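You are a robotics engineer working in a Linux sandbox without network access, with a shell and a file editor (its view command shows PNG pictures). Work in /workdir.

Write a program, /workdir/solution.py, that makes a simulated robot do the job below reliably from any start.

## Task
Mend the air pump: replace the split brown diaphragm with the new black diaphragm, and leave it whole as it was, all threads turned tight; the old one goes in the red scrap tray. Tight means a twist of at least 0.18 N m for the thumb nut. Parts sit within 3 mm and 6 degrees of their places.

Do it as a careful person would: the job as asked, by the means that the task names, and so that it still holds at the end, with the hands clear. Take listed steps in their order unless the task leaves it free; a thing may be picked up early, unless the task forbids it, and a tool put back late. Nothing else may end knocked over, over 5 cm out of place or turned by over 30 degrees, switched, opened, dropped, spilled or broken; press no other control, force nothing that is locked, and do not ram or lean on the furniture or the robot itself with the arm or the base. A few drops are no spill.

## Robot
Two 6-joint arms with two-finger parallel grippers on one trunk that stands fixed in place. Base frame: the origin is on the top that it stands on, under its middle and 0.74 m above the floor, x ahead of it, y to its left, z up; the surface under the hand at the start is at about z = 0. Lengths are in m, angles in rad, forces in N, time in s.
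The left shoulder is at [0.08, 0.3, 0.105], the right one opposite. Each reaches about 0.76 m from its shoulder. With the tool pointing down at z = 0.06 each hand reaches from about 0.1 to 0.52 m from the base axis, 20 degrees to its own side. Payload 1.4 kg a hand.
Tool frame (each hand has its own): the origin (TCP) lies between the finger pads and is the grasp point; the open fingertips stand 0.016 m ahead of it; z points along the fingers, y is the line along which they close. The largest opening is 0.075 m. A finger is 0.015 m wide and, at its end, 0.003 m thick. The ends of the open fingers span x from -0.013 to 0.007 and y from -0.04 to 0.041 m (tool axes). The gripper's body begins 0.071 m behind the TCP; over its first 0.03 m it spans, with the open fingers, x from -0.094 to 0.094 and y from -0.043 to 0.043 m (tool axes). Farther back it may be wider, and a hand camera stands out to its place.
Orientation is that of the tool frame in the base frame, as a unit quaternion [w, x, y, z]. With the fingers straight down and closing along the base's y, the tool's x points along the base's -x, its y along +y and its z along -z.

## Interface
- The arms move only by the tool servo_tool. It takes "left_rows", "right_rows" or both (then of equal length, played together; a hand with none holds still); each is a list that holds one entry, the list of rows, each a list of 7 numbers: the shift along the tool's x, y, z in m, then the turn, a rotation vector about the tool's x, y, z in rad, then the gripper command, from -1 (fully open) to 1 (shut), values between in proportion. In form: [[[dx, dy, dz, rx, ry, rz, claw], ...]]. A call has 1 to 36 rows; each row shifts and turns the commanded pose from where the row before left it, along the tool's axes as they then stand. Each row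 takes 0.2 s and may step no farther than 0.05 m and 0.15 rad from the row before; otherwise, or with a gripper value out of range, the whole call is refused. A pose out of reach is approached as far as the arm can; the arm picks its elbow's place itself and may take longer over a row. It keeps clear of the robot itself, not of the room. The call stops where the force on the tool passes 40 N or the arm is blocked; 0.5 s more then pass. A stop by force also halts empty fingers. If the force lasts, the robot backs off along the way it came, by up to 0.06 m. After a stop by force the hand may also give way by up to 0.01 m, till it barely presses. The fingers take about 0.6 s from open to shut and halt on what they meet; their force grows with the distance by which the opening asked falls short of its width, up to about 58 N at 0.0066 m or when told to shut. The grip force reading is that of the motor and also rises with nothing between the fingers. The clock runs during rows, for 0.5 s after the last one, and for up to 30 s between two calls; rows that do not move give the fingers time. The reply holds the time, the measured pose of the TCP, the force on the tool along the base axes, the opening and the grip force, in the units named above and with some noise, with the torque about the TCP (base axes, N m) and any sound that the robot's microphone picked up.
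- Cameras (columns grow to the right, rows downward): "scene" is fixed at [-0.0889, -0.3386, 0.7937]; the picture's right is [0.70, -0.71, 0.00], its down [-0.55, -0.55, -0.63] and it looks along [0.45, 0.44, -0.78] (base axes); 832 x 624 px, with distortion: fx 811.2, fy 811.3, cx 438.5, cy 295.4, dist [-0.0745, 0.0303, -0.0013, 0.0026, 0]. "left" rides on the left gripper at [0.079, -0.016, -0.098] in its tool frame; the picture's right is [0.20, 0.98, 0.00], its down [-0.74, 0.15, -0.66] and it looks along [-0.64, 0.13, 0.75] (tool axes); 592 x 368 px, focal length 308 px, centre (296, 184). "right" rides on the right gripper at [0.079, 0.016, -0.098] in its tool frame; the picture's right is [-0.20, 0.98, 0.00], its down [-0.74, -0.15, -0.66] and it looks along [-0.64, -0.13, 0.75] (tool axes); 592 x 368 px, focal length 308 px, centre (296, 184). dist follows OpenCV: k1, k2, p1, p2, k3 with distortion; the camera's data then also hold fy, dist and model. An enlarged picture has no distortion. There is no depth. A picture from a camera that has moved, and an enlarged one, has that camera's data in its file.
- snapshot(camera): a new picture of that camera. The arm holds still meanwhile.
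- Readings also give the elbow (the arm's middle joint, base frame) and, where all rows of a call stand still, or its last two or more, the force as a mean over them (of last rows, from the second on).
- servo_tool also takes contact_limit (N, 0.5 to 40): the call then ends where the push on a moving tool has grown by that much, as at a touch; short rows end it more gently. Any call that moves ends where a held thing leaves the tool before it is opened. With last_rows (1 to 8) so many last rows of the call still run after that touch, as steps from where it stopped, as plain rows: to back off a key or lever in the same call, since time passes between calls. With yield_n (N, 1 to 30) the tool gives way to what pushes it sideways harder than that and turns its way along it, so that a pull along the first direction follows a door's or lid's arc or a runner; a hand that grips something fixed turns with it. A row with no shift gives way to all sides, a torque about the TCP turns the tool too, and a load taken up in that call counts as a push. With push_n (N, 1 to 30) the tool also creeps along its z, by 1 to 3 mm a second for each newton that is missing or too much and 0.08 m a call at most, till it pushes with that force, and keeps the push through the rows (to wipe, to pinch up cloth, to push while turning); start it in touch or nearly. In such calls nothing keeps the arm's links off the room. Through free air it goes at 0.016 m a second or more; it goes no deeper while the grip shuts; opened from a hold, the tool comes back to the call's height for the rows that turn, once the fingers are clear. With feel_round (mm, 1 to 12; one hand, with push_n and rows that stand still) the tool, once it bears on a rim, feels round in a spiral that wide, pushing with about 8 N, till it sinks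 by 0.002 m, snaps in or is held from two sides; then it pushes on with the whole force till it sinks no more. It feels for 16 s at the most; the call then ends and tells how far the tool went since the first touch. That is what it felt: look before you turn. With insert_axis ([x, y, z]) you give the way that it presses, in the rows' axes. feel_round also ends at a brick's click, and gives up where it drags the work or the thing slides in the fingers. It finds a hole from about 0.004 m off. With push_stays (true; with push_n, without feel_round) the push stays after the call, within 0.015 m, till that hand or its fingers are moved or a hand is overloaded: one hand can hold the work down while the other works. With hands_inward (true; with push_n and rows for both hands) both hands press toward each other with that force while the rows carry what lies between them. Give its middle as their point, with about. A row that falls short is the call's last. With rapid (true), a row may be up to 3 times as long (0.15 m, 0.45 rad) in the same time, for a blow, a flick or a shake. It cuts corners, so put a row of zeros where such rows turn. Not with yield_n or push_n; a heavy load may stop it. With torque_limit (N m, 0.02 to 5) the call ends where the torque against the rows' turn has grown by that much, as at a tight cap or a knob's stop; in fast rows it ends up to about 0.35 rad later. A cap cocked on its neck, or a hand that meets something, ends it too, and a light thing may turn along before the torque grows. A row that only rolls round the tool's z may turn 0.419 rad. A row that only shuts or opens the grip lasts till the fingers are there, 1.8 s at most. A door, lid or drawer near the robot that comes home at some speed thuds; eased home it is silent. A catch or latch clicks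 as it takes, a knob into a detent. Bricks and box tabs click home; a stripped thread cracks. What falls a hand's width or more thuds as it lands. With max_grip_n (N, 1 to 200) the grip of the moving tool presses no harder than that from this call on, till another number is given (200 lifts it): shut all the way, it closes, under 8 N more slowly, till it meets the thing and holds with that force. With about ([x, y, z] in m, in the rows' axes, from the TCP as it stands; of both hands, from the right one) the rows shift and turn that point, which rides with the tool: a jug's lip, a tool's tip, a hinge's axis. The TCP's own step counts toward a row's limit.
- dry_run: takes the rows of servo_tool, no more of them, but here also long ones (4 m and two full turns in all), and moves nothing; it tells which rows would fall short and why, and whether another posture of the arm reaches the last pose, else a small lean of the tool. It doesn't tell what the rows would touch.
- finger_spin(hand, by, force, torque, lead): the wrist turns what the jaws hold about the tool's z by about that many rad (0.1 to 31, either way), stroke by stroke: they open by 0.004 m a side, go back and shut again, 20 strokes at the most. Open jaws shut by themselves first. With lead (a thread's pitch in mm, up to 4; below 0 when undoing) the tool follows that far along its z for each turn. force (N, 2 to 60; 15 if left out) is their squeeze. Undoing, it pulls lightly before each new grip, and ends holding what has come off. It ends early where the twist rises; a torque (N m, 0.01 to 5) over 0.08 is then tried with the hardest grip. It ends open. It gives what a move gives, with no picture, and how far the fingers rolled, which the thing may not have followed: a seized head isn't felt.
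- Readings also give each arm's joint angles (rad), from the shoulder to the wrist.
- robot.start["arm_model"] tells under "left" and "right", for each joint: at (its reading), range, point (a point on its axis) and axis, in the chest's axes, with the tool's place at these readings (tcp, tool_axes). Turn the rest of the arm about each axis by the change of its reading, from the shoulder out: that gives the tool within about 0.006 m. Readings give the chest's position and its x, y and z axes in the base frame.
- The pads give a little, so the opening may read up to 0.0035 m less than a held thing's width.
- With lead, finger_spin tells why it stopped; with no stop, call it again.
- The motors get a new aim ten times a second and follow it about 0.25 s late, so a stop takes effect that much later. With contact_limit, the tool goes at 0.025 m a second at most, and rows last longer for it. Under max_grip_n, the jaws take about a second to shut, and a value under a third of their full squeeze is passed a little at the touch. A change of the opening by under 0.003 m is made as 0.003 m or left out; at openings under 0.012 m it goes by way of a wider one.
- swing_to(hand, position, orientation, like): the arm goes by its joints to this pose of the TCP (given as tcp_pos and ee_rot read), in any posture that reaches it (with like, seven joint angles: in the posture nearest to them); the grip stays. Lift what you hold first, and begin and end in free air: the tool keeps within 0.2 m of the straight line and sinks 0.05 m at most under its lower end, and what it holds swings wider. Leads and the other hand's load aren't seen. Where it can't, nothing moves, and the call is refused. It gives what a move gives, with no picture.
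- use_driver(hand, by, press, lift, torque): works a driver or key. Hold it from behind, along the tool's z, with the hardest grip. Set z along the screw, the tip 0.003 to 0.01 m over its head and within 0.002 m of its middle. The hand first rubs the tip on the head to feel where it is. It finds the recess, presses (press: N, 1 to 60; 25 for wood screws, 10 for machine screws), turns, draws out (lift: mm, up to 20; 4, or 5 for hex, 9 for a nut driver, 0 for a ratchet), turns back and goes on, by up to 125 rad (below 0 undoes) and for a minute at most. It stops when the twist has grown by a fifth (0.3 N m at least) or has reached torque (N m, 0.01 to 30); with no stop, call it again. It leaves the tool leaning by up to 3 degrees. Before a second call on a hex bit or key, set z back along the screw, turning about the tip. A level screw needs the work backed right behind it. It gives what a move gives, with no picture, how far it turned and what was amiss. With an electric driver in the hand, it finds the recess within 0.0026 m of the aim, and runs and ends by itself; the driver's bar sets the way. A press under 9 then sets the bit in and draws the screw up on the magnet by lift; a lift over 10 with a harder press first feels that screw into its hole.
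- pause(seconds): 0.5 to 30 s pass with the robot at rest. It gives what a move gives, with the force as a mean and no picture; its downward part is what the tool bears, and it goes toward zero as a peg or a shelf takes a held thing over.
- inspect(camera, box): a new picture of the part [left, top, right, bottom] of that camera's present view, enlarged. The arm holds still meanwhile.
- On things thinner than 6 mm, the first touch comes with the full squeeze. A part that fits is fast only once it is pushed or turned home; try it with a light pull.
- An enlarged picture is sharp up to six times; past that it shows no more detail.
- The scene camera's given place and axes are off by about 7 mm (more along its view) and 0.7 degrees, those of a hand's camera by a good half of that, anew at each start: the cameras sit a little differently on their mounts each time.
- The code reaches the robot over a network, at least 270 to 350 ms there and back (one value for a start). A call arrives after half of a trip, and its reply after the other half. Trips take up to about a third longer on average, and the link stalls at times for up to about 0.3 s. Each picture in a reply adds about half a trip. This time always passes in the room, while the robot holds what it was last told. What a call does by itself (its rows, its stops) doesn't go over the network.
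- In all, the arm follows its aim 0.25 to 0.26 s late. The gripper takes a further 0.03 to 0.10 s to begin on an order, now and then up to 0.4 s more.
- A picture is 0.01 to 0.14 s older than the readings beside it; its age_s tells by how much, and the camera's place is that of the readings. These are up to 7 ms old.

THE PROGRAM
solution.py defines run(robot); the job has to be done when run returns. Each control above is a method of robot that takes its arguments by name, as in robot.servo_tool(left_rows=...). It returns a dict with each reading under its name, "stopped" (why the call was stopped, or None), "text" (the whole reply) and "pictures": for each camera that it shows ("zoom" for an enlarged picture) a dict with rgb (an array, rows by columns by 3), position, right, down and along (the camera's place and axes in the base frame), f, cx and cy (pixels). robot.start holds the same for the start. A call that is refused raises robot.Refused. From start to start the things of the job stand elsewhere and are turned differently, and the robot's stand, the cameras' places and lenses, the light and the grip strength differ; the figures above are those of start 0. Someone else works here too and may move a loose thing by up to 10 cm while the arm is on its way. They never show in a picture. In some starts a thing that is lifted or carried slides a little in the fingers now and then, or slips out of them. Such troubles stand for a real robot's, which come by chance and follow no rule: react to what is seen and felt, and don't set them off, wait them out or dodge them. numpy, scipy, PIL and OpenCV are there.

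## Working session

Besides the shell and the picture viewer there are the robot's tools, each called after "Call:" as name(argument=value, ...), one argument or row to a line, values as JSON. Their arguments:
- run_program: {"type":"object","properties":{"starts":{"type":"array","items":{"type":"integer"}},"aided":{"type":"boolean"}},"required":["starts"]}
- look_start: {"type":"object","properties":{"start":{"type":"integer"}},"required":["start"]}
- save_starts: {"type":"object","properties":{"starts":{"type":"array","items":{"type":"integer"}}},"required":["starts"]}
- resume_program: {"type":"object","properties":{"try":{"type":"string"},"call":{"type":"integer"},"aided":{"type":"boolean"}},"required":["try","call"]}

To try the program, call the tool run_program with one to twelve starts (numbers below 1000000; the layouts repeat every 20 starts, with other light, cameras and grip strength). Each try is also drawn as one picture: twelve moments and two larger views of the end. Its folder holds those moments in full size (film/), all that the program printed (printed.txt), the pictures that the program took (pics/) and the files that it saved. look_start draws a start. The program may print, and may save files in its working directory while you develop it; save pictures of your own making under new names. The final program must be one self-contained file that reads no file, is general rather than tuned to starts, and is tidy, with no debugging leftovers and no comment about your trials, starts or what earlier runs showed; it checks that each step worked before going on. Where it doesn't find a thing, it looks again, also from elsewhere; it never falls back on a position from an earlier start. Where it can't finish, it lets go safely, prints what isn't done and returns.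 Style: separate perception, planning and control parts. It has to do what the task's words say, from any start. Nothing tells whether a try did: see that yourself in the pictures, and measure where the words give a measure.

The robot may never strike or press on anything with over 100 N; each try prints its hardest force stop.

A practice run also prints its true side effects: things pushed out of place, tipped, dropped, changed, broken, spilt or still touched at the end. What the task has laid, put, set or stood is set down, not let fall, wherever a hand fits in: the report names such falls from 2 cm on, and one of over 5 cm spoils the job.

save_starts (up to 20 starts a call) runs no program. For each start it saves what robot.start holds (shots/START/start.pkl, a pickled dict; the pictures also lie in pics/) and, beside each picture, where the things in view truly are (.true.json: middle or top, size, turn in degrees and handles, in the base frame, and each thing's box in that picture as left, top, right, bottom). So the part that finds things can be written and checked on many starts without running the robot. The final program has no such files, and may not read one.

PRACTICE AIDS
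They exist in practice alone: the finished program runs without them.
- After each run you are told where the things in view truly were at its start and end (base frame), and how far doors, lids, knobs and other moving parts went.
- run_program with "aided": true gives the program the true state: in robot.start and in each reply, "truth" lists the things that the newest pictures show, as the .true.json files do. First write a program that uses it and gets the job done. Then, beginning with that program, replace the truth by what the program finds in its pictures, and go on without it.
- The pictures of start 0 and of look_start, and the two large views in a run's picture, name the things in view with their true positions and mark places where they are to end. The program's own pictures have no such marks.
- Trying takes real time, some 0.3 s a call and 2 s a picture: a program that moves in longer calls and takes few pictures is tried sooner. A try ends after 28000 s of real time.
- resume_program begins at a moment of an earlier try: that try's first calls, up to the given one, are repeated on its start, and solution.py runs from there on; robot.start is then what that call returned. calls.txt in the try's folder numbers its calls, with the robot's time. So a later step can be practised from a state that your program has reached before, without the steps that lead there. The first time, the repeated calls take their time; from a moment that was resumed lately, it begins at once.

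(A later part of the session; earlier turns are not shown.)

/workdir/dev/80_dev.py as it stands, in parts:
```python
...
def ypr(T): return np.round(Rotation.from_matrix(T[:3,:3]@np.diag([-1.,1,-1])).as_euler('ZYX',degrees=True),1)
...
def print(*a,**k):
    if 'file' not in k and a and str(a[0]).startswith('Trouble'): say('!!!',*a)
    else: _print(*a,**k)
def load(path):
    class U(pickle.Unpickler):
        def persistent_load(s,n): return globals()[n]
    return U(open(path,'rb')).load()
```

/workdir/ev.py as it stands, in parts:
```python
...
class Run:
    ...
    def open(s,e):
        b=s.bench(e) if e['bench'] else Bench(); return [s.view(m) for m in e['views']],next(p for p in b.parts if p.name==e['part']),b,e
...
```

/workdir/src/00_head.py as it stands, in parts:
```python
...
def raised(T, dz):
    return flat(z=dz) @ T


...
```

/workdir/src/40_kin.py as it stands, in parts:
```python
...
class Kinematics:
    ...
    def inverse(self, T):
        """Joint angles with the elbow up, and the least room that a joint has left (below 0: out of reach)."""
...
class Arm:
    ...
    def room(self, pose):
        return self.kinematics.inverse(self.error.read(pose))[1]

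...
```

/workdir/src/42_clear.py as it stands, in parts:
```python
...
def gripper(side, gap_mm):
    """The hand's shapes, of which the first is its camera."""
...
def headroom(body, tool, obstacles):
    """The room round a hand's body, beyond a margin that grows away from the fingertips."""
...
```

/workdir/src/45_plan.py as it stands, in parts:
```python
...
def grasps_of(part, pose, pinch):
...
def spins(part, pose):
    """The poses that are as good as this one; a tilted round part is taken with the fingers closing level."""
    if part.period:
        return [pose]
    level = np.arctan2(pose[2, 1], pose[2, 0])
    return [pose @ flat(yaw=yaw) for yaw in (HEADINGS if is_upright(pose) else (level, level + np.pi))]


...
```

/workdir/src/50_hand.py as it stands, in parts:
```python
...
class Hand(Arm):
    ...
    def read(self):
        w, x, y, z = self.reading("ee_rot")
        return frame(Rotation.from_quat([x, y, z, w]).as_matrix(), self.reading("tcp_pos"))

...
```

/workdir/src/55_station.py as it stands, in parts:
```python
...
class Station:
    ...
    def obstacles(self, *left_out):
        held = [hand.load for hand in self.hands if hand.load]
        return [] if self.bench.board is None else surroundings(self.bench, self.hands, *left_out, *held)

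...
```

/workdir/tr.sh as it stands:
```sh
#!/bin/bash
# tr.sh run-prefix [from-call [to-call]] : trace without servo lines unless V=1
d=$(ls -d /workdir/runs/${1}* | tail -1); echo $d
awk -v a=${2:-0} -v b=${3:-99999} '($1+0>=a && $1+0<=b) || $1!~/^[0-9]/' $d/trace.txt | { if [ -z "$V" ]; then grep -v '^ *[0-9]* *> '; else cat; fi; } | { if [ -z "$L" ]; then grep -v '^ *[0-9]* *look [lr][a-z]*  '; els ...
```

```bash
cd /workdir; ./tr.sh 050_start31 40 900 | grep -v ' leads \| confirm \| held \|-> None \|examine' | head -120; sed -n '/=== STEP 13/,$p' runs/050_start33/trace.txt | grep 'STEP\|reach_for\|!!!\|search.*L0' | cut -c1-150 | head -40
```

```text
/workdir/runs/050_start31
  62 search new diaphragm -> L0.75 S0.49 n243 v1.00 (181.3,53.8,9.6) y18.1 t46.2 [1.0s]
  62 === STEP 5 stand the new diaphragm in a free place | real 142s cpu 34s sim 142s
  62 park new diaphragm
  63 plan new diaphragm -> transfer left c4.5 reach c3.5 (181.3,53.8,9.6) y11.1 t46.2 tool[11.1 35. 0.] [3.2s]
  63 pick new diaphragm transfer left c4.5 reach c3.5 (181.3,53.8,9.6) y11.1 t46.2 tool[11.1 35. 0.]
  65 approach left new diaphragm (192.7,56.1,24.1) y-168.9 t145.0
  77 reach_for left -> reach c1.0 (276.8,123.8,9.0) y-0.6 t0.0 tool[-2.4 -11.1 1.3] 
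  77 set_down left reach c1.0 (276.8,123.8,9.0) y-0.6 t0.0 tool[-2.4 -11.1 1.3] 0.025
  83 !!! Trouble: the left hand does not get to its place.
  83 === STEP 6 take off the thumb nut 1 | real 183s cpu 39s sim 186s
  83 make_safe 
  84 park new diaphragm
  84 reach_for left -> reach c1.0 (276.8,123.8,9.0) y-120.6 t0.0 tool[-122.4 -11.3 1.3] 
  84 set_down left reach c1.0 (276.8,123.8,9.0) y-120.6 t0.0 tool[-122.4 -11.3 1.3] 0.025
  91 !!! Trouble: the new diaphragm is not to be seen where it was.
  91 === STEP 7 find the new diaphragm | real 203s cpu 40s sim 202s
  91 make_safe 
 241 !!! Trouble: the new diaphragm cannot be found.
 241 === STEP 8 find the new diaphragm | real 640s cpu 148s sim 670s
 241 make_safe 
 388 !!! Trouble: the new diaphragm cannot be found.
 388 === STEP 9 find the new diaphragm | real 1075s cpu 255s sim 1115s
 388 make_safe 
 422 search new diaphragm -> L0.68 S0.54 n63 v0.33 (348.5,-222.9,16.1) y64.2 t110.9 [1.8s]
 422 === STEP 10 stand the new diaphragm in a free place | real 1197s cpu 296s sim 1240s
 422 park new diaphragm
 422 !!! Trouble: the new diaphragm seems to lie where no hand can move it.
 422 === STEP 11 find the new diaphragm | real 1198s cpu 296s sim 1240s
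 422 make_safe 
 572 !!! Trouble: the new diaphragm cannot be found.
 572 === STEP 12 find the new diaphragm | real 1612s cpu 401s sim 1714s
 572 make_safe 
 612 search new diaphragm -> L0.72 S0.54 n34 v0.32 (340.1,-311.8,22.3) y-4.1 t83.3 [1.9s]
 612 === STEP 13 stand the new diaphragm in a free place | real 1732s cpu 438s sim 1844s
 612 park new diaphragm
 612 !!! Trouble: the new diaphragm seems to lie where no hand can move it.
 612 === STEP 14 find the new diaphragm | real 1732s cpu 438s sim 1844s
 612 make_safe 
 719 search new diaphragm -> L0.87 S0.53 n146 v0.41 (356.2,-347.0,48.4) y117.0 t81.8 
 719 === STEP 15 stand the new diaphragm in a free place | real 2051s cpu 510s sim 2216s
 719 park new diaphragm
 720 plan new diaphragm -> transfer right c6.3 reach c3.3 (356.2,-347.0,48.4) y-0.6 t81.8 tool[-0.6 -42. -0.] [3.6s]
 720 pick new diaphragm transfer right c6.3 reach c3.3 (356.2,-347.0,48.4) y-0.6 t81.8 tool[-0.6 -42. -0.]
 720 approach right new diaphragm (340.8,-346.8,59.7) y179.4 t138.0
 723 !!! Trouble: the new diaphragm is not to be seen where it was.
 723 === STEP 16 find the new diaphragm | real 2062s cpu 514s sim 2229s
 723 make_safe 
 822 search new diaphragm -> L0.61 S0.40 n84 v0.49 (301.0,-289.1,10.8) y-142.7 t127.3 [1.0s]
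 822 === STEP 17 stand the new diaphragm in a free place | real 2329s cpu 577s sim 2570s
 822 park new diaphragm
 822 !!! Trouble: the new diaphragm seems to lie where no hand can move it.
 822 === STEP 18 find the new diaphragm | real 2329s cpu 578s sim 2570s
 822 make_safe 
 831 search new diaphragm -> L0.75 S0.41 n115 v0.32 (347.0,-370.3,56.8) y-81.6 t90.6 
 831 === STEP 19 stand the new diaphragm in a free place | real 2353s cpu 584s sim 2599s
 831 park new diaphragm
 832 plan new diaphragm -> transfer right c8.6 reach c4.2 (347.0,-370.3,56.8) y179.3 t90.6 tool[-0.7 -42. 0.] [3.7s]
 832 pick new diaphragm transfer right c8.6 reach c4.2 (347.0,-370.3,56.8) y179.3 t90.6 tool[-0.7 -42. 0.]
 832 approach right new diaphragm (331.3,-370.1,67.5) y179.3 t138.0
 834 !!! Trouble: the new diaphragm is not to be seen where it was.
 834 === STEP 20 find the new diaphragm | real 2363s cpu 588s sim 2609s
 834 make_safe 
 845 search new diaphragm -> L0.86 S0.76 n209 v0.68 (271.5,117.4,27.1) y-116.8 t132.4 
 845 === STEP 21 stand the new diaphragm in a free place | real 2394s cpu 596s sim 2647s
 845 park new diaphragm
 846 plan new diaphragm -> transfer left c14.1 reach c2.3 (271.5,117.4,27.1) y-123.2 t132.4 tool[56.8 42. -0.] [24.5s]
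 846 pick new diaphragm transfer left c14.1 reach c2.3 (271.5,117.4,27.1) y-123.2 t132.4 tool[56.8 42. -0.]
 846 approach left new diaphragm (277.2,126.1,29.8) y-123.2 t138.0
 856 reach_for left -> reach c11.7 (304.3,123.5,19.7) y-120.6 t50.2 tool[-120.4 -40. -0.4] 
 856 set_down left reach c11.7 (304.3,123.5,19.7) y-120.6 t50.2 tool[-120.4 -40. -0.4] 0.025
 875 search new diaphragm -> L0.89 S0.55 n270 v1.00 (307.6,131.6,9.0) y-26.7 t0.0 [2.1s]
 875 === STEP 22 take off the thumb nut 1 | real 2495s cpu 630s sim 2735s
 875 unscrew thumb nut 1
 875 plan_strokes thumb nut 1 left -> strokes right c0.4 -87..113 lean0 
 876 approach right thumb nut 1 (341.5,-225.4,86.5) y-66.6 t180.0
 879 seated thumb nut 1 L0.99 S0.86 n60 [-0. -0.1 -0.4 0.1 0.3 0.]
 881 seated thumb nut 1 L0.98 S0.75 n60 [0.1 0. -0.5 0. 0.5 0.]
 883 seated thumb nut 1 L0.99 S0.65 n59 [-0.1 -0.1 -0.3 0.3 0.4 -0.]
 889 seated thumb nut 1 L0.97 S0.69 n126 [-0.2 0.2 -0.3 -0.4 0. 0.]
 890 twist right [341. -225. 67.]
 897 = -> 0.16 
 277 === STEP 13 find the new diaphragm | real 728s cpu 181s sim 749s
 287   search new diaphragm -> L0.75 S0.77 n312 v1.00 (302.3,178.2,26.9) y58.2 t131.7 [1.6s]
 287 === STEP 14 stand the new diaphragm in a free place | real 758s cpu 189s sim 779s
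 295 !!! Trouble: the new diaphragm is not to be seen where it was.
 295 === STEP 15 find the new diaphragm | real 790s cpu 201s sim 809s
 305   search new diaphragm -> L0.72 S0.41 n205 v1.00 (298.2,169.8,15.2) y59.9 t32.9 [2.2s]
 305 === STEP 16 stand the new diaphragm in a free place | real 823s cpu 208s sim 840s
 316   reach_for left -> reach c2.7 (311.2,192.7,12.6) y-121.2 t14.9 tool[-122.    -0.    -0.5] 
 331       search new diaphragm -> L0.83 S0.76 n287 v1.00 (307.4,204.5,26.8) y116.2 t128.9 [1.1s]
 331 === STEP 17 stand the new diaphragm in a free place | real 878s cpu 218s sim 887s
 347   reach_for right -> reach c12.8 (359.5,-138.4,21.2) y-61.2 t61.3 tool[-60.5  40.    0.8] 
 439 !!! Trouble: the left hand was held up (it fell short).
 439 === STEP 18 find the new diaphragm | real 1193s cpu 287s sim 1224s
 593 !!! Trouble: the new diaphragm cannot be found.
 593 === STEP 19 find the new diaphragm | real 1616s cpu 394s sim 1715s
 600   search new diaphragm -> L0.75 S0.62 n272 v1.00 (349.9,-123.8,27.7) y-63.3 t132.0 [2.0s]
 600 === STEP 20 stand the new diaphragm in a free place | real 1653s cpu 409s sim 1750s
 601 !!! Trouble: there is no clear way for the right hand.
```

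```bash
cd /workdir; cat off.py | head -40; cat > t110.py <<'E'
exec(open('ev.py').read())
n,job=load('runs/050_start33/step8.ck'); b=job.bench; part=b.new
obs=job.obstacles(part)
poses=spins(part,part.pose)
for hand in job.hands[:1]:
  for g in grasps_of(part,poses[0],part.kind.pinch):
    for p in poses:
        tool=p@inv(g)
        if tool[2,2]<-0.7:
            body=gripper(hand.side,44)
            print(ypr(tool),np.round(tool[:3,3]*1e3),'room %.2f %.2f'%(hand.room(tool),hand.room(raised(tool,.03))),'head',[round(headroom(body,tool,[o])*1e3) for o in obs], np.round(hand.kinematics.inverse(hand.error.read(tool))[0],2))
E
python3 t110.py
```

```text
import glob,pickle,json,sys,time
exec(''.join(open(f).read() for f in sorted(glob.glob('/workdir/src/*.py')))+open('/workdir/dev/80_dev.py').read())
def loadlog(run): return pickle.load(open(glob.glob(f'/workdir/runs/{run}*/log.pkl')[0],'rb'))
def mkview(e):
    T=e['given']; v=View(dict(f=e['f'],cx=e['centre'][0]+.5,cy=e['centre'][1]+.5,rgb=e['rgb'],right=T[:3,0],down=T[:3,1],along=T[:3,2],position=T[:3,3])); v.pose=e['pose'].copy(); v.registered=e['registered']; v.tool=v.pose@inv(e['mount']); return v
def canvas(v,sc=2): return cv2.resize(v.rgb[:,:,::-1],None,fx=sc,fy=sc,interpolation=cv2.INTER_CUBIC)
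def dots(im,uv,col,sc=2,r=10):
    for u in uv:
        if np.abs(u).max()<5000: cv2.circle(im,tuple(int(x) for x in((u+.5)*sc-.5)*16),r,col,-1,cv2.LINE_AA,4)
def drawgrid(im,v,B,sc=2):
    P=[[x,y,.009] for x in np.arange(-.28,.281,.04) for y in np.arange(-.145,.145,.004)]+[[x,y,.009] for y in np.arange(-.115,.13,.04) for x in np.arange(-.3,.3,.004)]
    dots(im,v.project(apply(B,P)),(255,0,255),sc,9)
def tile(ims,cols,out):
    h=max(i.shape[0] for i in ims); w=max(i.shape[1] for i in ims); M=np.zeros(((len(ims)+cols-1)//cols*h,cols*w,3),np.uint8)
    for k,i in enumerate(ims): M[k//cols*h:k//cols*h+i.shape[0],k%cols*w:k%cols*w+i.shape[1]]=i
    cv2.imwrite(out,M)
def drawfit(im,v,shapes,T,sc=2,others=()):
    P,uv,n=outline(v,shapes,T,others); d,q=nearest_edges(v,uv,n,1.); ok=(np.abs(d)<1.2)&(q>.3)
    dots(im,uv[ok],(0,255,0),sc); dots(im,uv[~ok],(0,0,255),sc); return im
def paramfit(x0,sig,build,reaches=(4,3,2,1.5,1,1,1)):
    """build(x)-> list of (view,shapes,T,others); fits params by edge distance"""
    x=np.array(x0,float); sig=np.array(sig,float)
    for reach in reaches:
        H=np.diag(sig**-2.); g=-(x-x0)/sig**2; base=build(x); pert=[build(x+np.eye(len(x))[k]*sig[k]*1e-4) for k in range(len(x))]
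        for j,(v,sh,T,oth) in enumerate(base):
            eye=apply(inv(T),v.eye); step=max(3*norm(eye)/v.f,.0004)*1.0137
            def pts(v,sh,T):
                eye=apply(inv(T),v.eye); e=[e for s in sh for e in s.edges(eye,step)]; return [np.vstack(c) for c in zip(*e)]
            P,D=pts(v,sh,T); keep=visible(v,apply(T,P),oth)&~hidden(P,eye,sh); P,D=P[keep],D[keep]
            uv=v.project(apply(T,P)); a=v.project(apply(T,P+1e-4*D))-uv; a/=norm(a,axis=1,keepdims=True)+1e-12; n=a[:,::-1]*[-1,1]
            d,q=nearest_edges(v,uv,n,reach); J=np.zeros((len(P),len(x)))
            for k in range(len(x)):
                v2,s2,T2,_=pert[k][j]; P2=pts(v2,s2,T2)[0]
                if len(P2)==len(keep): J[:,k]=((v2.project(apply(T2,P2[keep]))-uv)*n).sum(1)/(sig[k]*1e-4)
            J[np.abs(J*sig).max(1)>3000]=0
            w=J.T*q/(1+(d/reach)**2)**2/4; H+=w@J; g+=w@d
        x=x+np.linalg.solve(H,g)
    return x,np.sqrt(np.diag(inv(H)))
def reposed(v,T): w=copy(v); w.pose=T; return w
[-122.3   42.    -0. ] [306. 184.  30.] room 0.50 0.39 head [4, 13, 13, 13, 13, -23, 13] [ 1.    0.34  2.13  0.93  2.23 -1.05]
[-122.3   35.    -0. ] [307. 185.  31.] room 0.54 0.42 head [5, 14, 14, 14, 14, -21, 14] [ 0.95  0.26  2.15  0.9   2.14 -1.14]
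[-122.3   27.    -0. ] [308. 186.  32.] room 0.56 0.44 head [5, 14, 14, 14, 14, -21, 14] [ 0.89  0.18  2.17  0.87  2.02 -1.23]
[-122.3   18.    -0. ] [308. 187.  32.] room 0.57 0.45 head [5, 14, 14, 14, 14, -13, 14] [ 0.81  0.1   2.17  0.86  1.88 -1.34]
[-122.3    8.    -0. ] [309. 188.  32.] room 0.55 0.44 head [6, 15, 15, 15, 15, -5, 15] [ 0.7   0.05  2.17  0.87  1.71 -1.45]
[-122.3    0.     0. ] [310. 189.  33.] room 0.46 0.42 head [6, 15, 15, 15, 15, 2, 15] [ 0.61  0.03  2.16  0.89  1.57 -1.54]
[-122.3  -12.     0. ] [311. 191.  32.] room 0.31 0.31 head [5, 14, 14, 14, 14, 14, 14] [ 0.47  0.04  2.13  0.94  1.36 -1.69]
[-122.3  -25.    -0. ] [312. 192.  32.] room 0.14 0.13 head [5, 14, 14, 14, 14, 14, 14] [ 0.32  0.1   2.08  1.03  1.16 -1.86]
[-149.5  -22.5   11.1] [312. 192.  32.] room -0.34 -0.34 head [1, 10, 10, 10, 10, 10, 10] [ 0.28  0.05  2.14  1.03  1.16 -2.34]
[-95.  -22.5 -11.1] [312. 192.  32.] room 0.41 0.29 head [1, 10, 10, 10, 10, 10, 10] [ 0.32  0.17  2.    1.03  1.15 -1.42]
[-122.3  -30.    -0. ] [312. 193.  31.] room 0.06 0.06 head [5, 14, 14, 14, 14, 14, 14] [ 0.26  0.14  2.05  1.07  1.08 -1.94]
[-150.6  -26.9   13.7] [312. 193.  31.] room -0.41 -0.42 head [0, 9, 9, 9, 9, 9, 9] [ 0.23  0.09  2.12  1.07  1.09 -2.41]
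[-94.  -26.9 -13.7] [312. 193.  31.] room 0.36 0.25 head [0, 9, 9, 9, 9, 9, 9] [ 0.27  0.21  1.98  1.07  1.08 -1.49]
[-122.3  -35.    -0. ] [312. 193.  31.] room -0.02 -0.02 head [4, 13, 13, 13, 13, 13, 13] [ 0.21  0.19  2.02  1.12  1.02 -2.02]
[-151.9  -31.3   16.5] [312. 193.  31.] room -0.49 -0.50 head [-1, 8, 8, 8, 8, 8, 8] [ 0.18  0.14  2.09  1.13  1.03 -2.49]
[-92.6 -31.3 -16.5] [312. 193.  31.] room 0.31 0.20 head [-1, 8, 8, 8, 8, 8, 8] [ 0.23  0.26  1.95  1.12  1.01 -1.57]
[-122.3  -38.    -0. ] [313. 194.  31.] room -0.06 -0.07 head [4, 13, 13, 13, 13, 13, 13] [ 0.19  0.22  2.01  1.16  0.98 -2.06]
[-152.9  -33.9   18.3] [313. 194.  31.] room -0.54 -0.55 head [-2, 7, 7, 7, 7, 7, 7] [ 0.15  0.18  2.07  1.16  0.99 -2.54]
[-91.6 -33.9 -18.3] [313. 194.  31.] room 0.28 0.16 head [-2, 7, 7, 7, 7, 7, 7] [ 0.2   0.29  1.93  1.16  0.97 -1.61]
[-122.3  -41.     0. ] [313. 194.  30.] room -0.12 -0.12 head [4, 13, 13, 13, 13, 13, 13] [ 0.16  0.25  1.99  1.2   0.94 -2.12]
[-154.   -36.5   20.2] [313. 194.  30.] room -0.60 -0.60 head [-2, 7, 7, 7, 7, 7, 7] [ 0.12  0.21  2.05  1.2   0.96 -2.6 ]
[-90.5 -36.5 -20.2] [313. 194.  30.] room 0.24 0.13 head [-2, 7, 7, 7, 7, 7, 7] [ 0.18  0.32  1.91  1.19  0.93 -1.66]
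[ 57.7 -42.    0. ] [306. 184.  30.] room 0.19 0.19 head [4, 13, 13, 13, 13, -24, 13] [0.77 0.1  2.15 0.97 2.29 1.81]
[ 57.7 -35.    0. ] [307. 185.  31.] room 0.30 0.31 head [4, 13, 13, 13, 13, -24, 13] [0.69 0.06 2.16 0.92 2.18 1.7 ]
[ 57.7 -27.    0. ] [308. 186.  32.] room 0.41 0.42 head [5, 14, 14, 14, 14, -11, 14] [0.6  0.02 2.16 0.89 2.04 1.58]
[ 57.7 -18.    0. ] [308. 187.  32.] room 0.53 0.44 head [5, 14, 14, 14, 14, 0, 14] [0.49 0.01 2.15 0.87 1.88 1.47]
[57.7 -8.   0. ] [309. 188.  32.] room 0.56 0.44 head [6, 15, 15, 15, 15, 12, 15] [0.37 0.04 2.13 0.87 1.71 1.36]
[57.7 -0.   0. ] [310. 189.  33.] room 0.55 0.43 head [6, 15, 15, 15, 15, 15, 15] [0.28 0.08 2.11 0.89 1.57 1.27]
[57.7 12.   0. ] [311. 191.  32.] room 0.51 0.38 head [6, 15, 15, 15, 15, 15, 15] [0.17 0.17 2.07 0.93 1.39 1.15]
[57.7 25.   0. ] [312. 192.  32.] room 0.43 0.31 head [5, 14, 14, 14, 14, 14, 14] [0.06 0.3  2.   1.01 1.2  1.01]
[ 30.5  22.5 -11.1] [312. 192.  32.] room 0.42 0.31 head [1, 10, 10, 10, 10, 10, 10] [0.1  0.35 1.94 1.02 1.19 0.61]
[85.  22.5 11.1] [312. 192.  32.] room 0.43 0.31 head [1, 10, 10, 10, 10, 10, 10] [0.04 0.24 2.08 1.   1.21 1.42]
[57.7 30.   0. ] [312. 193.  31.] room 0.39 0.28 head [5, 14, 14, 14, 14, 14, 14] [0.03 0.36 1.97 1.04 1.14 0.95]
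[ 29.4  26.9 -13.7] [312. 193.  31.] room 0.38 0.27 head [0, 9, 9, 9, 9, 9, 9] [0.07 0.4  1.91 1.05 1.13 0.56]
[86.  26.9 13.7] [312. 193.  31.] room 0.40 0.28 head [0, 9, 9, 9, 9, 9, 9] [0.01 0.31 2.05 1.04 1.15 1.36]
[57.7 35.   0. ] [312. 193.  31.] room 0.35 0.24 head [5, 14, 14, 14, 14, 14, 14] [0.   0.43 1.94 1.09 1.08 0.89]
[ 28.1  31.3 -16.5] [312. 193.  31.] room 0.34 0.23 head [-1, 8, 8, 8, 8, 8, 8] [0.04 0.46 1.88 1.1  1.07 0.5 ]
[87.4 31.3 16.5] [312. 193.  31.] room 0.35 0.24 head [-1, 8, 8, 8, 8, 8, 8] [-0.02  0.37  2.02  1.08  1.09  1.3 ]
[57.7 38.   0. ] [313. 194.  31.] room 0.32 0.21 head [5, 14, 14, 14, 14, 14, 14] [-0.01  0.47  1.92  1.11  1.05  0.86]
[ 27.1  33.9 -18.3] [313. 194.  31.] room 0.31 0.20 head [-1, 8, 8, 8, 8, 8, 8] [0.03 0.5  1.86 1.13 1.03 0.46]
[88.4 33.9 18.3] [313. 194.  31.] room 0.33 0.21 head [-1, 8, 8, 8, 8, 8, 8] [-0.04  0.41  2.    1.11  1.06  1.27]
[57.7 41.   0. ] [313. 194.  30.] room 0.29 0.19 head [5, 14, 14, 14, 14, 14, 14] [-0.03  0.51  1.9   1.14  1.02  0.82]
[ 26.   36.5 -20.2] [313. 194.  30.] room 0.28 0.17 head [-1, 8, 8, 8, 8, 8, 8] [0.01 0.54 1.84 1.16 1.   0.43]
[89.5 36.5 20.2] [313. 194.  30.] room 0.30 0.19 head [-1, 8, 8, 8, 8, 8, 8] [-0.05  0.45  1.98  1.14  1.03  1.23]
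```

```bash
cd /workdir; cat tw.py; python3 tw.py 050 | cut -c1-250
```

```text
# tw.py RUN : torque readings of the tightening twists
import sys,glob,re
for d in sorted(glob.glob(f'/workdir/runs/{sys.argv[1]}*')):
    on=False; print(d.split('/')[-1]); line=''
    for l in open(d+'/trace.txt'):
        if 'STEP' in l: tight='screw on' in l; line=''
        elif not 'tight' in dir() or not tight: continue
        elif 'torque_limit' in l: line+=' '+re.search(r'Mz (\S+)',l)[1]+('*'+re.search(r'row (\d+)',l)[1] if 'stopped' in l else '')
        elif ' seated ' in l and '[' in l: line+=' z'+l.split('[')[1].split()[2]
        elif ' twist ' in l: on=True; print(' ..',line[-60:]); line=''; print('  ',l.split()[0],'enough',l.split()[-1],end=': ')
        elif on and ' = ->' in l: on=False; print('=>',l.split()[-1])
        elif on and 'Mz' in l: print(round(100*float(re.search(r'Mz (\S+)',l)[1])),end=' ')
050_start20
050_start25
 ..  z1. 0.07 z0.6 0.12 z0.3 0.0 z-0.1 -0.01 z-0.3 -0.12*8 z-0.8
   752 enough 0.36: 6 6 5 10 14 13 16 14 18 16 19 19 24 16 19 16 19 24 20 23 22 -4 -4 -5 2 -2 -4 -6  ..  z0.2
   782 enough 0.36: -3 32 17 20 20 24 20 21 21 23 25 27 28 30 33 36 35 39 37 -10 0 -4 0 -2 -4 -6 -4 2 -3 -1 2 2 2 1 16 18 34 34 31 35 29 0 -3 2 -8 4 -1 0 2 3 050_start27
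 ..  z2.1 0.11 z1.8 0.06 z1.3 0.05 z0.6 0.11 z0.3 -0.07*12 z-0.3
   662 enough 0.35: -7 16 15 16 18 27 26 34 32 39 41 1 -2 -1 -4 -3 0 0 0 -3 -2 2 1 0 -6 -1 -1 -2 1 -2 -1 0 2 -8 -6 3 1 2 5 5 -1 0 -3 1 3 -2 2 4 0 -1 1 0 -1 1 -3 -4 4 1 8 -2 -5 0 -2 -2 -4 -1 -2 1 1 -2 1 1 -2 -1 3 5 -2 -5 -3 5 -10 -1 -5 1 -1 -1 5 -9 -4
   809 enough 0.36: -5 16 22 28 32 28 34 40 18 21 15 16 14 20 13 24 19 21 17 18 19 5 -1 2 050_start31
 .. 2 z2.5 0.11 z2. 0.08 z1.3 0.03 z0.9 0.11 z0.3 -0.09*12 z-0.3
   1425 enough 0.38: -3 19 14 9 19 22 31 33 33 38 33 42 42 8 4 5 1 1 -2 1 4 1 -2 -4 1 2 0 -3 -1 0 -3 1 0 -3 -5 -4 -3 -5 -2 2 1 -2 -2 5 0 -2 10 3 2 5 -5 2 0 -1 -1 2 0 -1 -2 -2 2 -1 -1 2 -3 0 -8 -3 -1 -1 1 1 2 0 -4 -2 -2 -2 2 1 4 -3 -3 0 3 3 1 -1 0 -2 
050_start38
 ..  z2.2 0.07 z1.7 0.09 z1.2 0.07 z0.7 0.08 z0.1 -0.06*12 z-0.4
   623 enough 0.35: 0 19 24 28 32 35 44 42 12 2 0 -2 5 1 6 -2 2 -6 1 1 3 2 0 -1 3 0 4 2 2 -3 -1 7 0 1 1 -4 2 2 -3 2 -4 -5 3 -3 -8 1 0 2 -5 2 -5 -3 -1 4 -5 0 3 6 8 -4 -2 0 -1 -3 0 4 -1 0 4 -5 -4 0 -10 2 -3 1 -4 2 0 -1 2 -7 -6 2 0 -1  .. 2 z2.5 0.08 z2
   761 enough 0.36: -1 29 29 38 39 9 -3 -4 
```

```bash
cd /workdir; cat sb.py; cat hs.py
```

```text
# search / leads benchmark over recorded events: python3 sb.py build | search [name] | leads [name]
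from ev import *
import copy as _c, multiprocessing as mp
TN.update({'thumb nut 1':'thumb nut','thumb nut 2':'thumb nut'})
def build():
    out=[]
    for d in sorted(glob.glob('runs/0*')):
        if int(d[5:8])<45 or not os.path.exists(d+'/events.pkl'): continue
        r=Run(d[5:]); s=int(d.split('start')[1]); known={}; seen=set()
        for k in (s%20+40,s%20+20,s%20):
            for c in('left','right','scene'):
                for t in json.load(open(f'shots/{k}/pics/000_{c}.true.json'))['things']: known[t['name']]=[t]
        for i,e in enumerate(r.events):
            tr=e['truth'] or []; tr=tr if isinstance(tr,list) else tr.get('things',[])
            for n in {t['name'] for t in tr}: known[n]=[t for t in tr if t['name']==n]
            if e['kind'] not in('search','leads','confirm'): continue
            key=(e['kind'],e['part'],frozenset(v['n'] for v in e['views']))
            if key in seen: continue
            seen.add(key); b=known['grey project board'][0]; B=e['bench']['board']; Tb=flat(*b['centre'][:2],0,b['yaw']*DEG)
            if B[:3,0]@Tb[:3,0]<0: Tb=Tb@flat(yaw=np.pi)
            M=B@inv(Tb); out.append(dict(run=d[5:],i=i,kind=e['kind'],part=e['part'],n=e['n'],true=[(apply(M,t['centre']),t.get('tilt',0),t['yaw']*DEG+yaw_of(M)) for t in known.get(TN[e['part']],[])]))
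    pickle.dump(out,open('sb.pkl','wb')); print(Counter((o['kind'],o['part']) for o in out))
RUNS={}
def case(o):
    if o['run'] not in RUNS: RUNS[o['run']]=Run(o['run'])
    r=RUNS[o['run']]; return r.open(r.events[o['i']])
def centre(part,pose):
    if part.name=='pump': return apply(pose,[0,0,.0335])
    p=edge_points(part.shapes); return apply(pose,(p.min(0)+p.max(0))/2)
def one_search(o):
    views,part,b,e=case(o); t=time.process_time(); s=SEARCH(views,part,b); t=time.process_time()-t
    vis=any(all(v.shows(v.project(c[None]),25)[0] for v in views) for c,_,_ in o['true'])
    if s is None: return ('MISS' if vis else 'none'),'',t
    c,tl,yaw=min(o['true'],key=lambda x:norm(x[0]-centre(part,s.pose))); err=norm(c-centre(part,s.pose))*1e3
    return ('ok' if err<6.5 and abs(tilt_of(s.pose)/DEG-tl)<10 else 'POSE' if err<20 else 'FALSE'),f'{desc(s)} err{err:.0f} tilt{tl}',t
def one_leads(o):
    (view,),part,b,e=case(o); t=time.process_time(); L=leads(view,part,b); t=time.process_time()-t
    vis=any(view.shows(view.project(c[None]),15)[0] and norm(c-view.eye)<.4 for c,_,_ in o['true'])
    d=lambda p:min([norm((c-p)[:2]) for c,_,_ in o['true']],default=1)
    return vis,max([s for s,p in L if d(p)<.025],default=0),[s for s,p in L if d(p)>.04],t
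def SEARCH(views,part,b): return search(views,part,b) or (search(views[::-1],part,b) if 'views[::-1], part' in open('src/55_station.py').read() else None)
def cases(kind,name=''): return [o for o in pickle.load(open('sb.pkl','rb')) if o['kind']==kind and name in o['part']]
if __name__=='__main__':
    mode=sys.argv[1]; name=sys.argv[2] if len(sys.argv)>2 else ''
    if mode=='build': build()
    else:
        C=cases(mode,name)[::int(os.environ.get('K',1))]
        if os.environ.get('OLD'): C,R=zip(*pickle.load(open(f'sb_{mode}.pkl','rb')))
        else:
            with mp.Pool(2) as p: R=p.map(one_search if mode=='search' else one_leads,C,4)
            pickle.dump(list(zip(C,R)),open(f'sb_{mode}.pkl','wb'))
        if mode=='search':
            print(Counter(r[0] for r in R),'time',np.round(np.percentile([r[2] for r in R],[50,100]),1))
            for o,r in [(o,r) for o,r in zip(C,R) if r[0].isupper()][:int(os.environ.get('N',16))]: print(o['run'],o['n'],o['part'][:7],r[0],r[1])
        else:
            T=np.array([r[1] for r in R if r[0]]); F=np.array([s for r in R for s in r[2]])
            print(len(R),'views; true',len(T),np.round(np.percentile(T,[5,10,25,50,75]),2),'time',np.round(np.mean([r[3] for r in R]),2))
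            print(' '.join(f'>{x:.1f}: {(T>x).mean():.2f}/{(F>x).sum()}' for x in np.arange(.3,1.21,.1)))
# offline kinematic harness: python3 hs.py [-v] layouts...   (vision stubbed, belief == truth)
import os; os.environ['OMP_NUM_THREADS']='1'
import glob,pickle,json,sys,time,traceback,types
exec(''.join(open(f).read() for f in sorted(glob.glob('/workdir/src/*.py'))))
np.set_printoptions(precision=2,suppress=True,linewidth=200)
V='-v' in sys.argv
def things(s):
    d={}
    for k in (s%20+40,s%20+20,s):
      for c in('left','right','scene'):
        for t in json.load(open(f'/workdir/shots/{k}/pics/000_{c}.true.json'))['things']: d[t['name']]=t
    return d
def ypr(T): return np.round(Rotation.from_matrix(T[:3,:3]@np.diag([-1.,1,-1])).as_euler('ZYX',degrees=True)).astype(int)
def ps(T): return f"({T[0,3]*1e3:.0f},{T[1,3]*1e3:.0f},{T[2,3]*1e3:.0f})y{yaw_of(T)/DEG:.0f}t{tilt_of(T)/DEG:.0f}"
class Sim:
    class Refused(Exception): pass
    def __init__(s,start):
        s.start=start; s.state={k:v for k,v in start.items() if k!='pictures'}; s.n=0; s.log=[]; s.job=None; s.near=9; s.pulling=False
    def note(s,*a):
        s.log.append(' '.join(map(str,a)))
        if V: _print(s.n,*a)
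    def dry_run(s,**k): return dict(text='ok')
    def servo_tool(s,**k):
        s.n+=1; side='left' if 'left_rows' in k else 'right'; h=s.job.hands[side=='right']; rows=k[side+'_rows'][0]
        T=h.read if h.aim is None else None; text=''
        if 'rapid' not in k: assert all(norm(r[:3])<=.05 and norm(r[3:6])<=.15 for r in rows)
        if h.aim is None:
            for r in rows:
                T=T@frame(rot(r[3:6]),r[:3]); room=h.kinematics.inverse(T)[1]
                if room<-.09: s.note('!short',side,ps(T),round(room,2)); break
            x,y,z,w=Rotation.from_matrix(T[:3,:3]).as_quat(); s.state[side+'_ee_rot']=[w,x,y,z]; s.state[side+'_tcp_pos']=list(T[:3,3])
        else: text='heard: pop snap'
        g=rows[-1][6]; gap=.0375*(1-g)
        if g==1:
            b=s.job.bench
            for p in b.parts[2:]:
                if p is h.load or not p.lost and norm(apply(inv(h.pose)@b.pose_of(p),p.kind.pinch)[1:]-[0,.009])<.016 and abs(apply(inv(h.pose)@b.pose_of(p),p.kind.pinch)[0])<(.07 if p.period else .015) and not(p.sits is not None and b.pump.closed and p in(b.lever,b.old,b.new)): gap=p.kind.width
        s.state[side+'_finger_gap']=gap; s.state[side+'_wrist_torque']=[0,0,.5 if h.aim is not None else 0]
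        return dict(s.state,stopped=None,text=text)
def fakeview(h):
    v=types.SimpleNamespace(tool=h.pose,pose=h.pose@h.mount); v.eye=v.pose[:3,3]
    if h.load: h.load.pose=h.pose@h.grasp
    h.robot.n+=1; return v
Hand.look=lambda h,b:fakeview(h); Hand.close_up=lambda h,v,p:v; Hand.picture=fakeview
def _cal(s,h):
    s.use(h); s.travel(h,survey_poses(h)[0],.02); h.calibrated=True
Station.calibrate=_cal
class Sighting:
    def __init__(s,judge,guess,*a): s.pose=guess; s.good=True; s.score=1; s.found=50
def search(views,part,bench): return Sighting(None,part.pose)
sight_again=search
def leads(view,part,bench): return [(1,apply(part.pose,part.kind.pinch))]
def sight_seated(views,part,bench): return Sighting(None,bench.pump.pose@part.sits)
def sight_held(views,part,tool,*a): return Sighting(None,tool)
def sight_stud(views,nut,bench): return nut.seat
def pump_stays_down(*a): return True
def intruder(*a): return None
class Likeness:
    def __init__(s,views,*a): s.views=views
    def __call__(s,pose): return 1,np.ones(1)
def _unscrew(s,nut):
    nut.sits=raised(nut.seat,THREAD)
    for hand,plan in islice(s.strokes(nut,False),1):
        s.robot.note('strokes',hand.side,round((plan.high-plan.low)/DEG),'lean',round(np.arccos(-plan.grasp[2,2])/DEG))
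        s.grip(hand,nut,30); hand.turn(s.bench.pose_of(nut)[:3,3],plan.high-plan.low); s.lift_nut(hand,nut)
Job.unscrew=_unscrew
def _fit(s,nut):
    if nut.sits is None: s.start_nut(nut)
    for hand,plan in islice(s.strokes(nut,True),1):
        s.grip(hand,nut,30); hand.turn(s.bench.pose_of(nut)[:3,3],plan.low-plan.high); hand.open(.041); hand.move(raised(hand.pose,.025)); nut.sits=nut.seat; s.tight.add(nut)
Job.fit_nut=_fit
def wrapm(cls,name,before=None,after=None):
    f=getattr(cls,name)
    def g(s,*a,**k):
        if before: before(s,*a)
        r=f(s,*a,**k)
        if after: after(s,*a)
        return r
    setattr(cls,name,g)
wrapm(Handling,'pick',lambda s,p,plan:s.robot.note('pick',p.name,plan.arm.side[0],ps(plan.pick.pose),ypr(plan.pick.tool)))
def settle(s,p):
    if not p.period and p.pose is not None and not is_upright(p.pose):
        t=tilt_of(p.pose); yaw=np.arctan2(p.pose[1,2],p.pose[0,2]); lv=s.bench.levels(p.pose[None,:3,3],p)[0]
        p.pose=flat(*p.pose[:2,3],lv,yaw)@p.resting(0 if t<(55 if p.kind is not NUT else 35)*DEG else 131*DEG if t>105*DEG else np.pi/2)
wrapm(Handling,'set_down',lambda s,h,r,rise:s.robot.note('down',h.load.name,ps(r.pose),ypr(r.tool)))
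wrapm(Station,'forget',settle)
wrapm(Handling,'engage',lambda s,h,p,r:s.robot.note('engage',p.name,h.side[0],ypr(r.tool)))
wrapm(Job,'hold_down',lambda s,h:s.robot.note('hold',h.arm.side[0],h.spot*1e3,ypr(h.tool)))
wrapm(Job,'do',lambda s,step:V and _print('==',step.name))
_print=print
def print(*a,**k):
    SIM.note('!',*a)
def world(s):
    global SIM
    d=things(s); SIM=sim=Sim(pickle.load(open(f'/workdir/shots/{s}/start.pkl','rb'))); job=sim.job=Job(sim)
    b=d['grey project board']; bench=job.bench; bench.board=flat(*b['centre'][:2],0,b['yaw']*DEG); c=d['air pump chassis']; bench.pump.pose=flat(*c['centre'][:2],.009,c['yaw']*DEG)
    t=d.get('red scrap tray'); bench.tray.pose=flat(*t['centre'][:2],.009,t['yaw']*DEG) if t else bench.board@flat(.215,-.06,.009)
    n=d.get('new black diaphragm')
    if n:
        tl=n['tilt']*DEG; bench.new.pose=flat(*n['centre'][:2],.009 if tl==0 else 0,{5:np.pi,6:np.pi,13:-176*DEG,11:-167*DEG}.get(s%20,n['yaw']*DEG))@bench.new.resting(tl)
    else: bench.new.pose=bench.board@flat(-.2,-.08,.009)
    for p in bench.parts: p.lost=False
    return sim,job
def play(s,prepare=None):
    sim,job=world(s); t=time.time()
    if prepare: prepare(job)
    job.work(); undone=job.steps(); job.finish(); bad=[l for l in sim.log if l[0]=='!']
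    _print(s,'FAIL '+undone[0].name if undone else 'ok',f'{time.time()-t:.0f}s picks',sum(l.startswith('pick') for l in sim.log),f'{len(bad)} {bad[:2]}' if bad else '',flush=True)
    return sim,job
if sys.argv[0].endswith('hs.py'):
    for s in [int(a) for a in sys.argv[1:] if a!='-v']: play(s)
```

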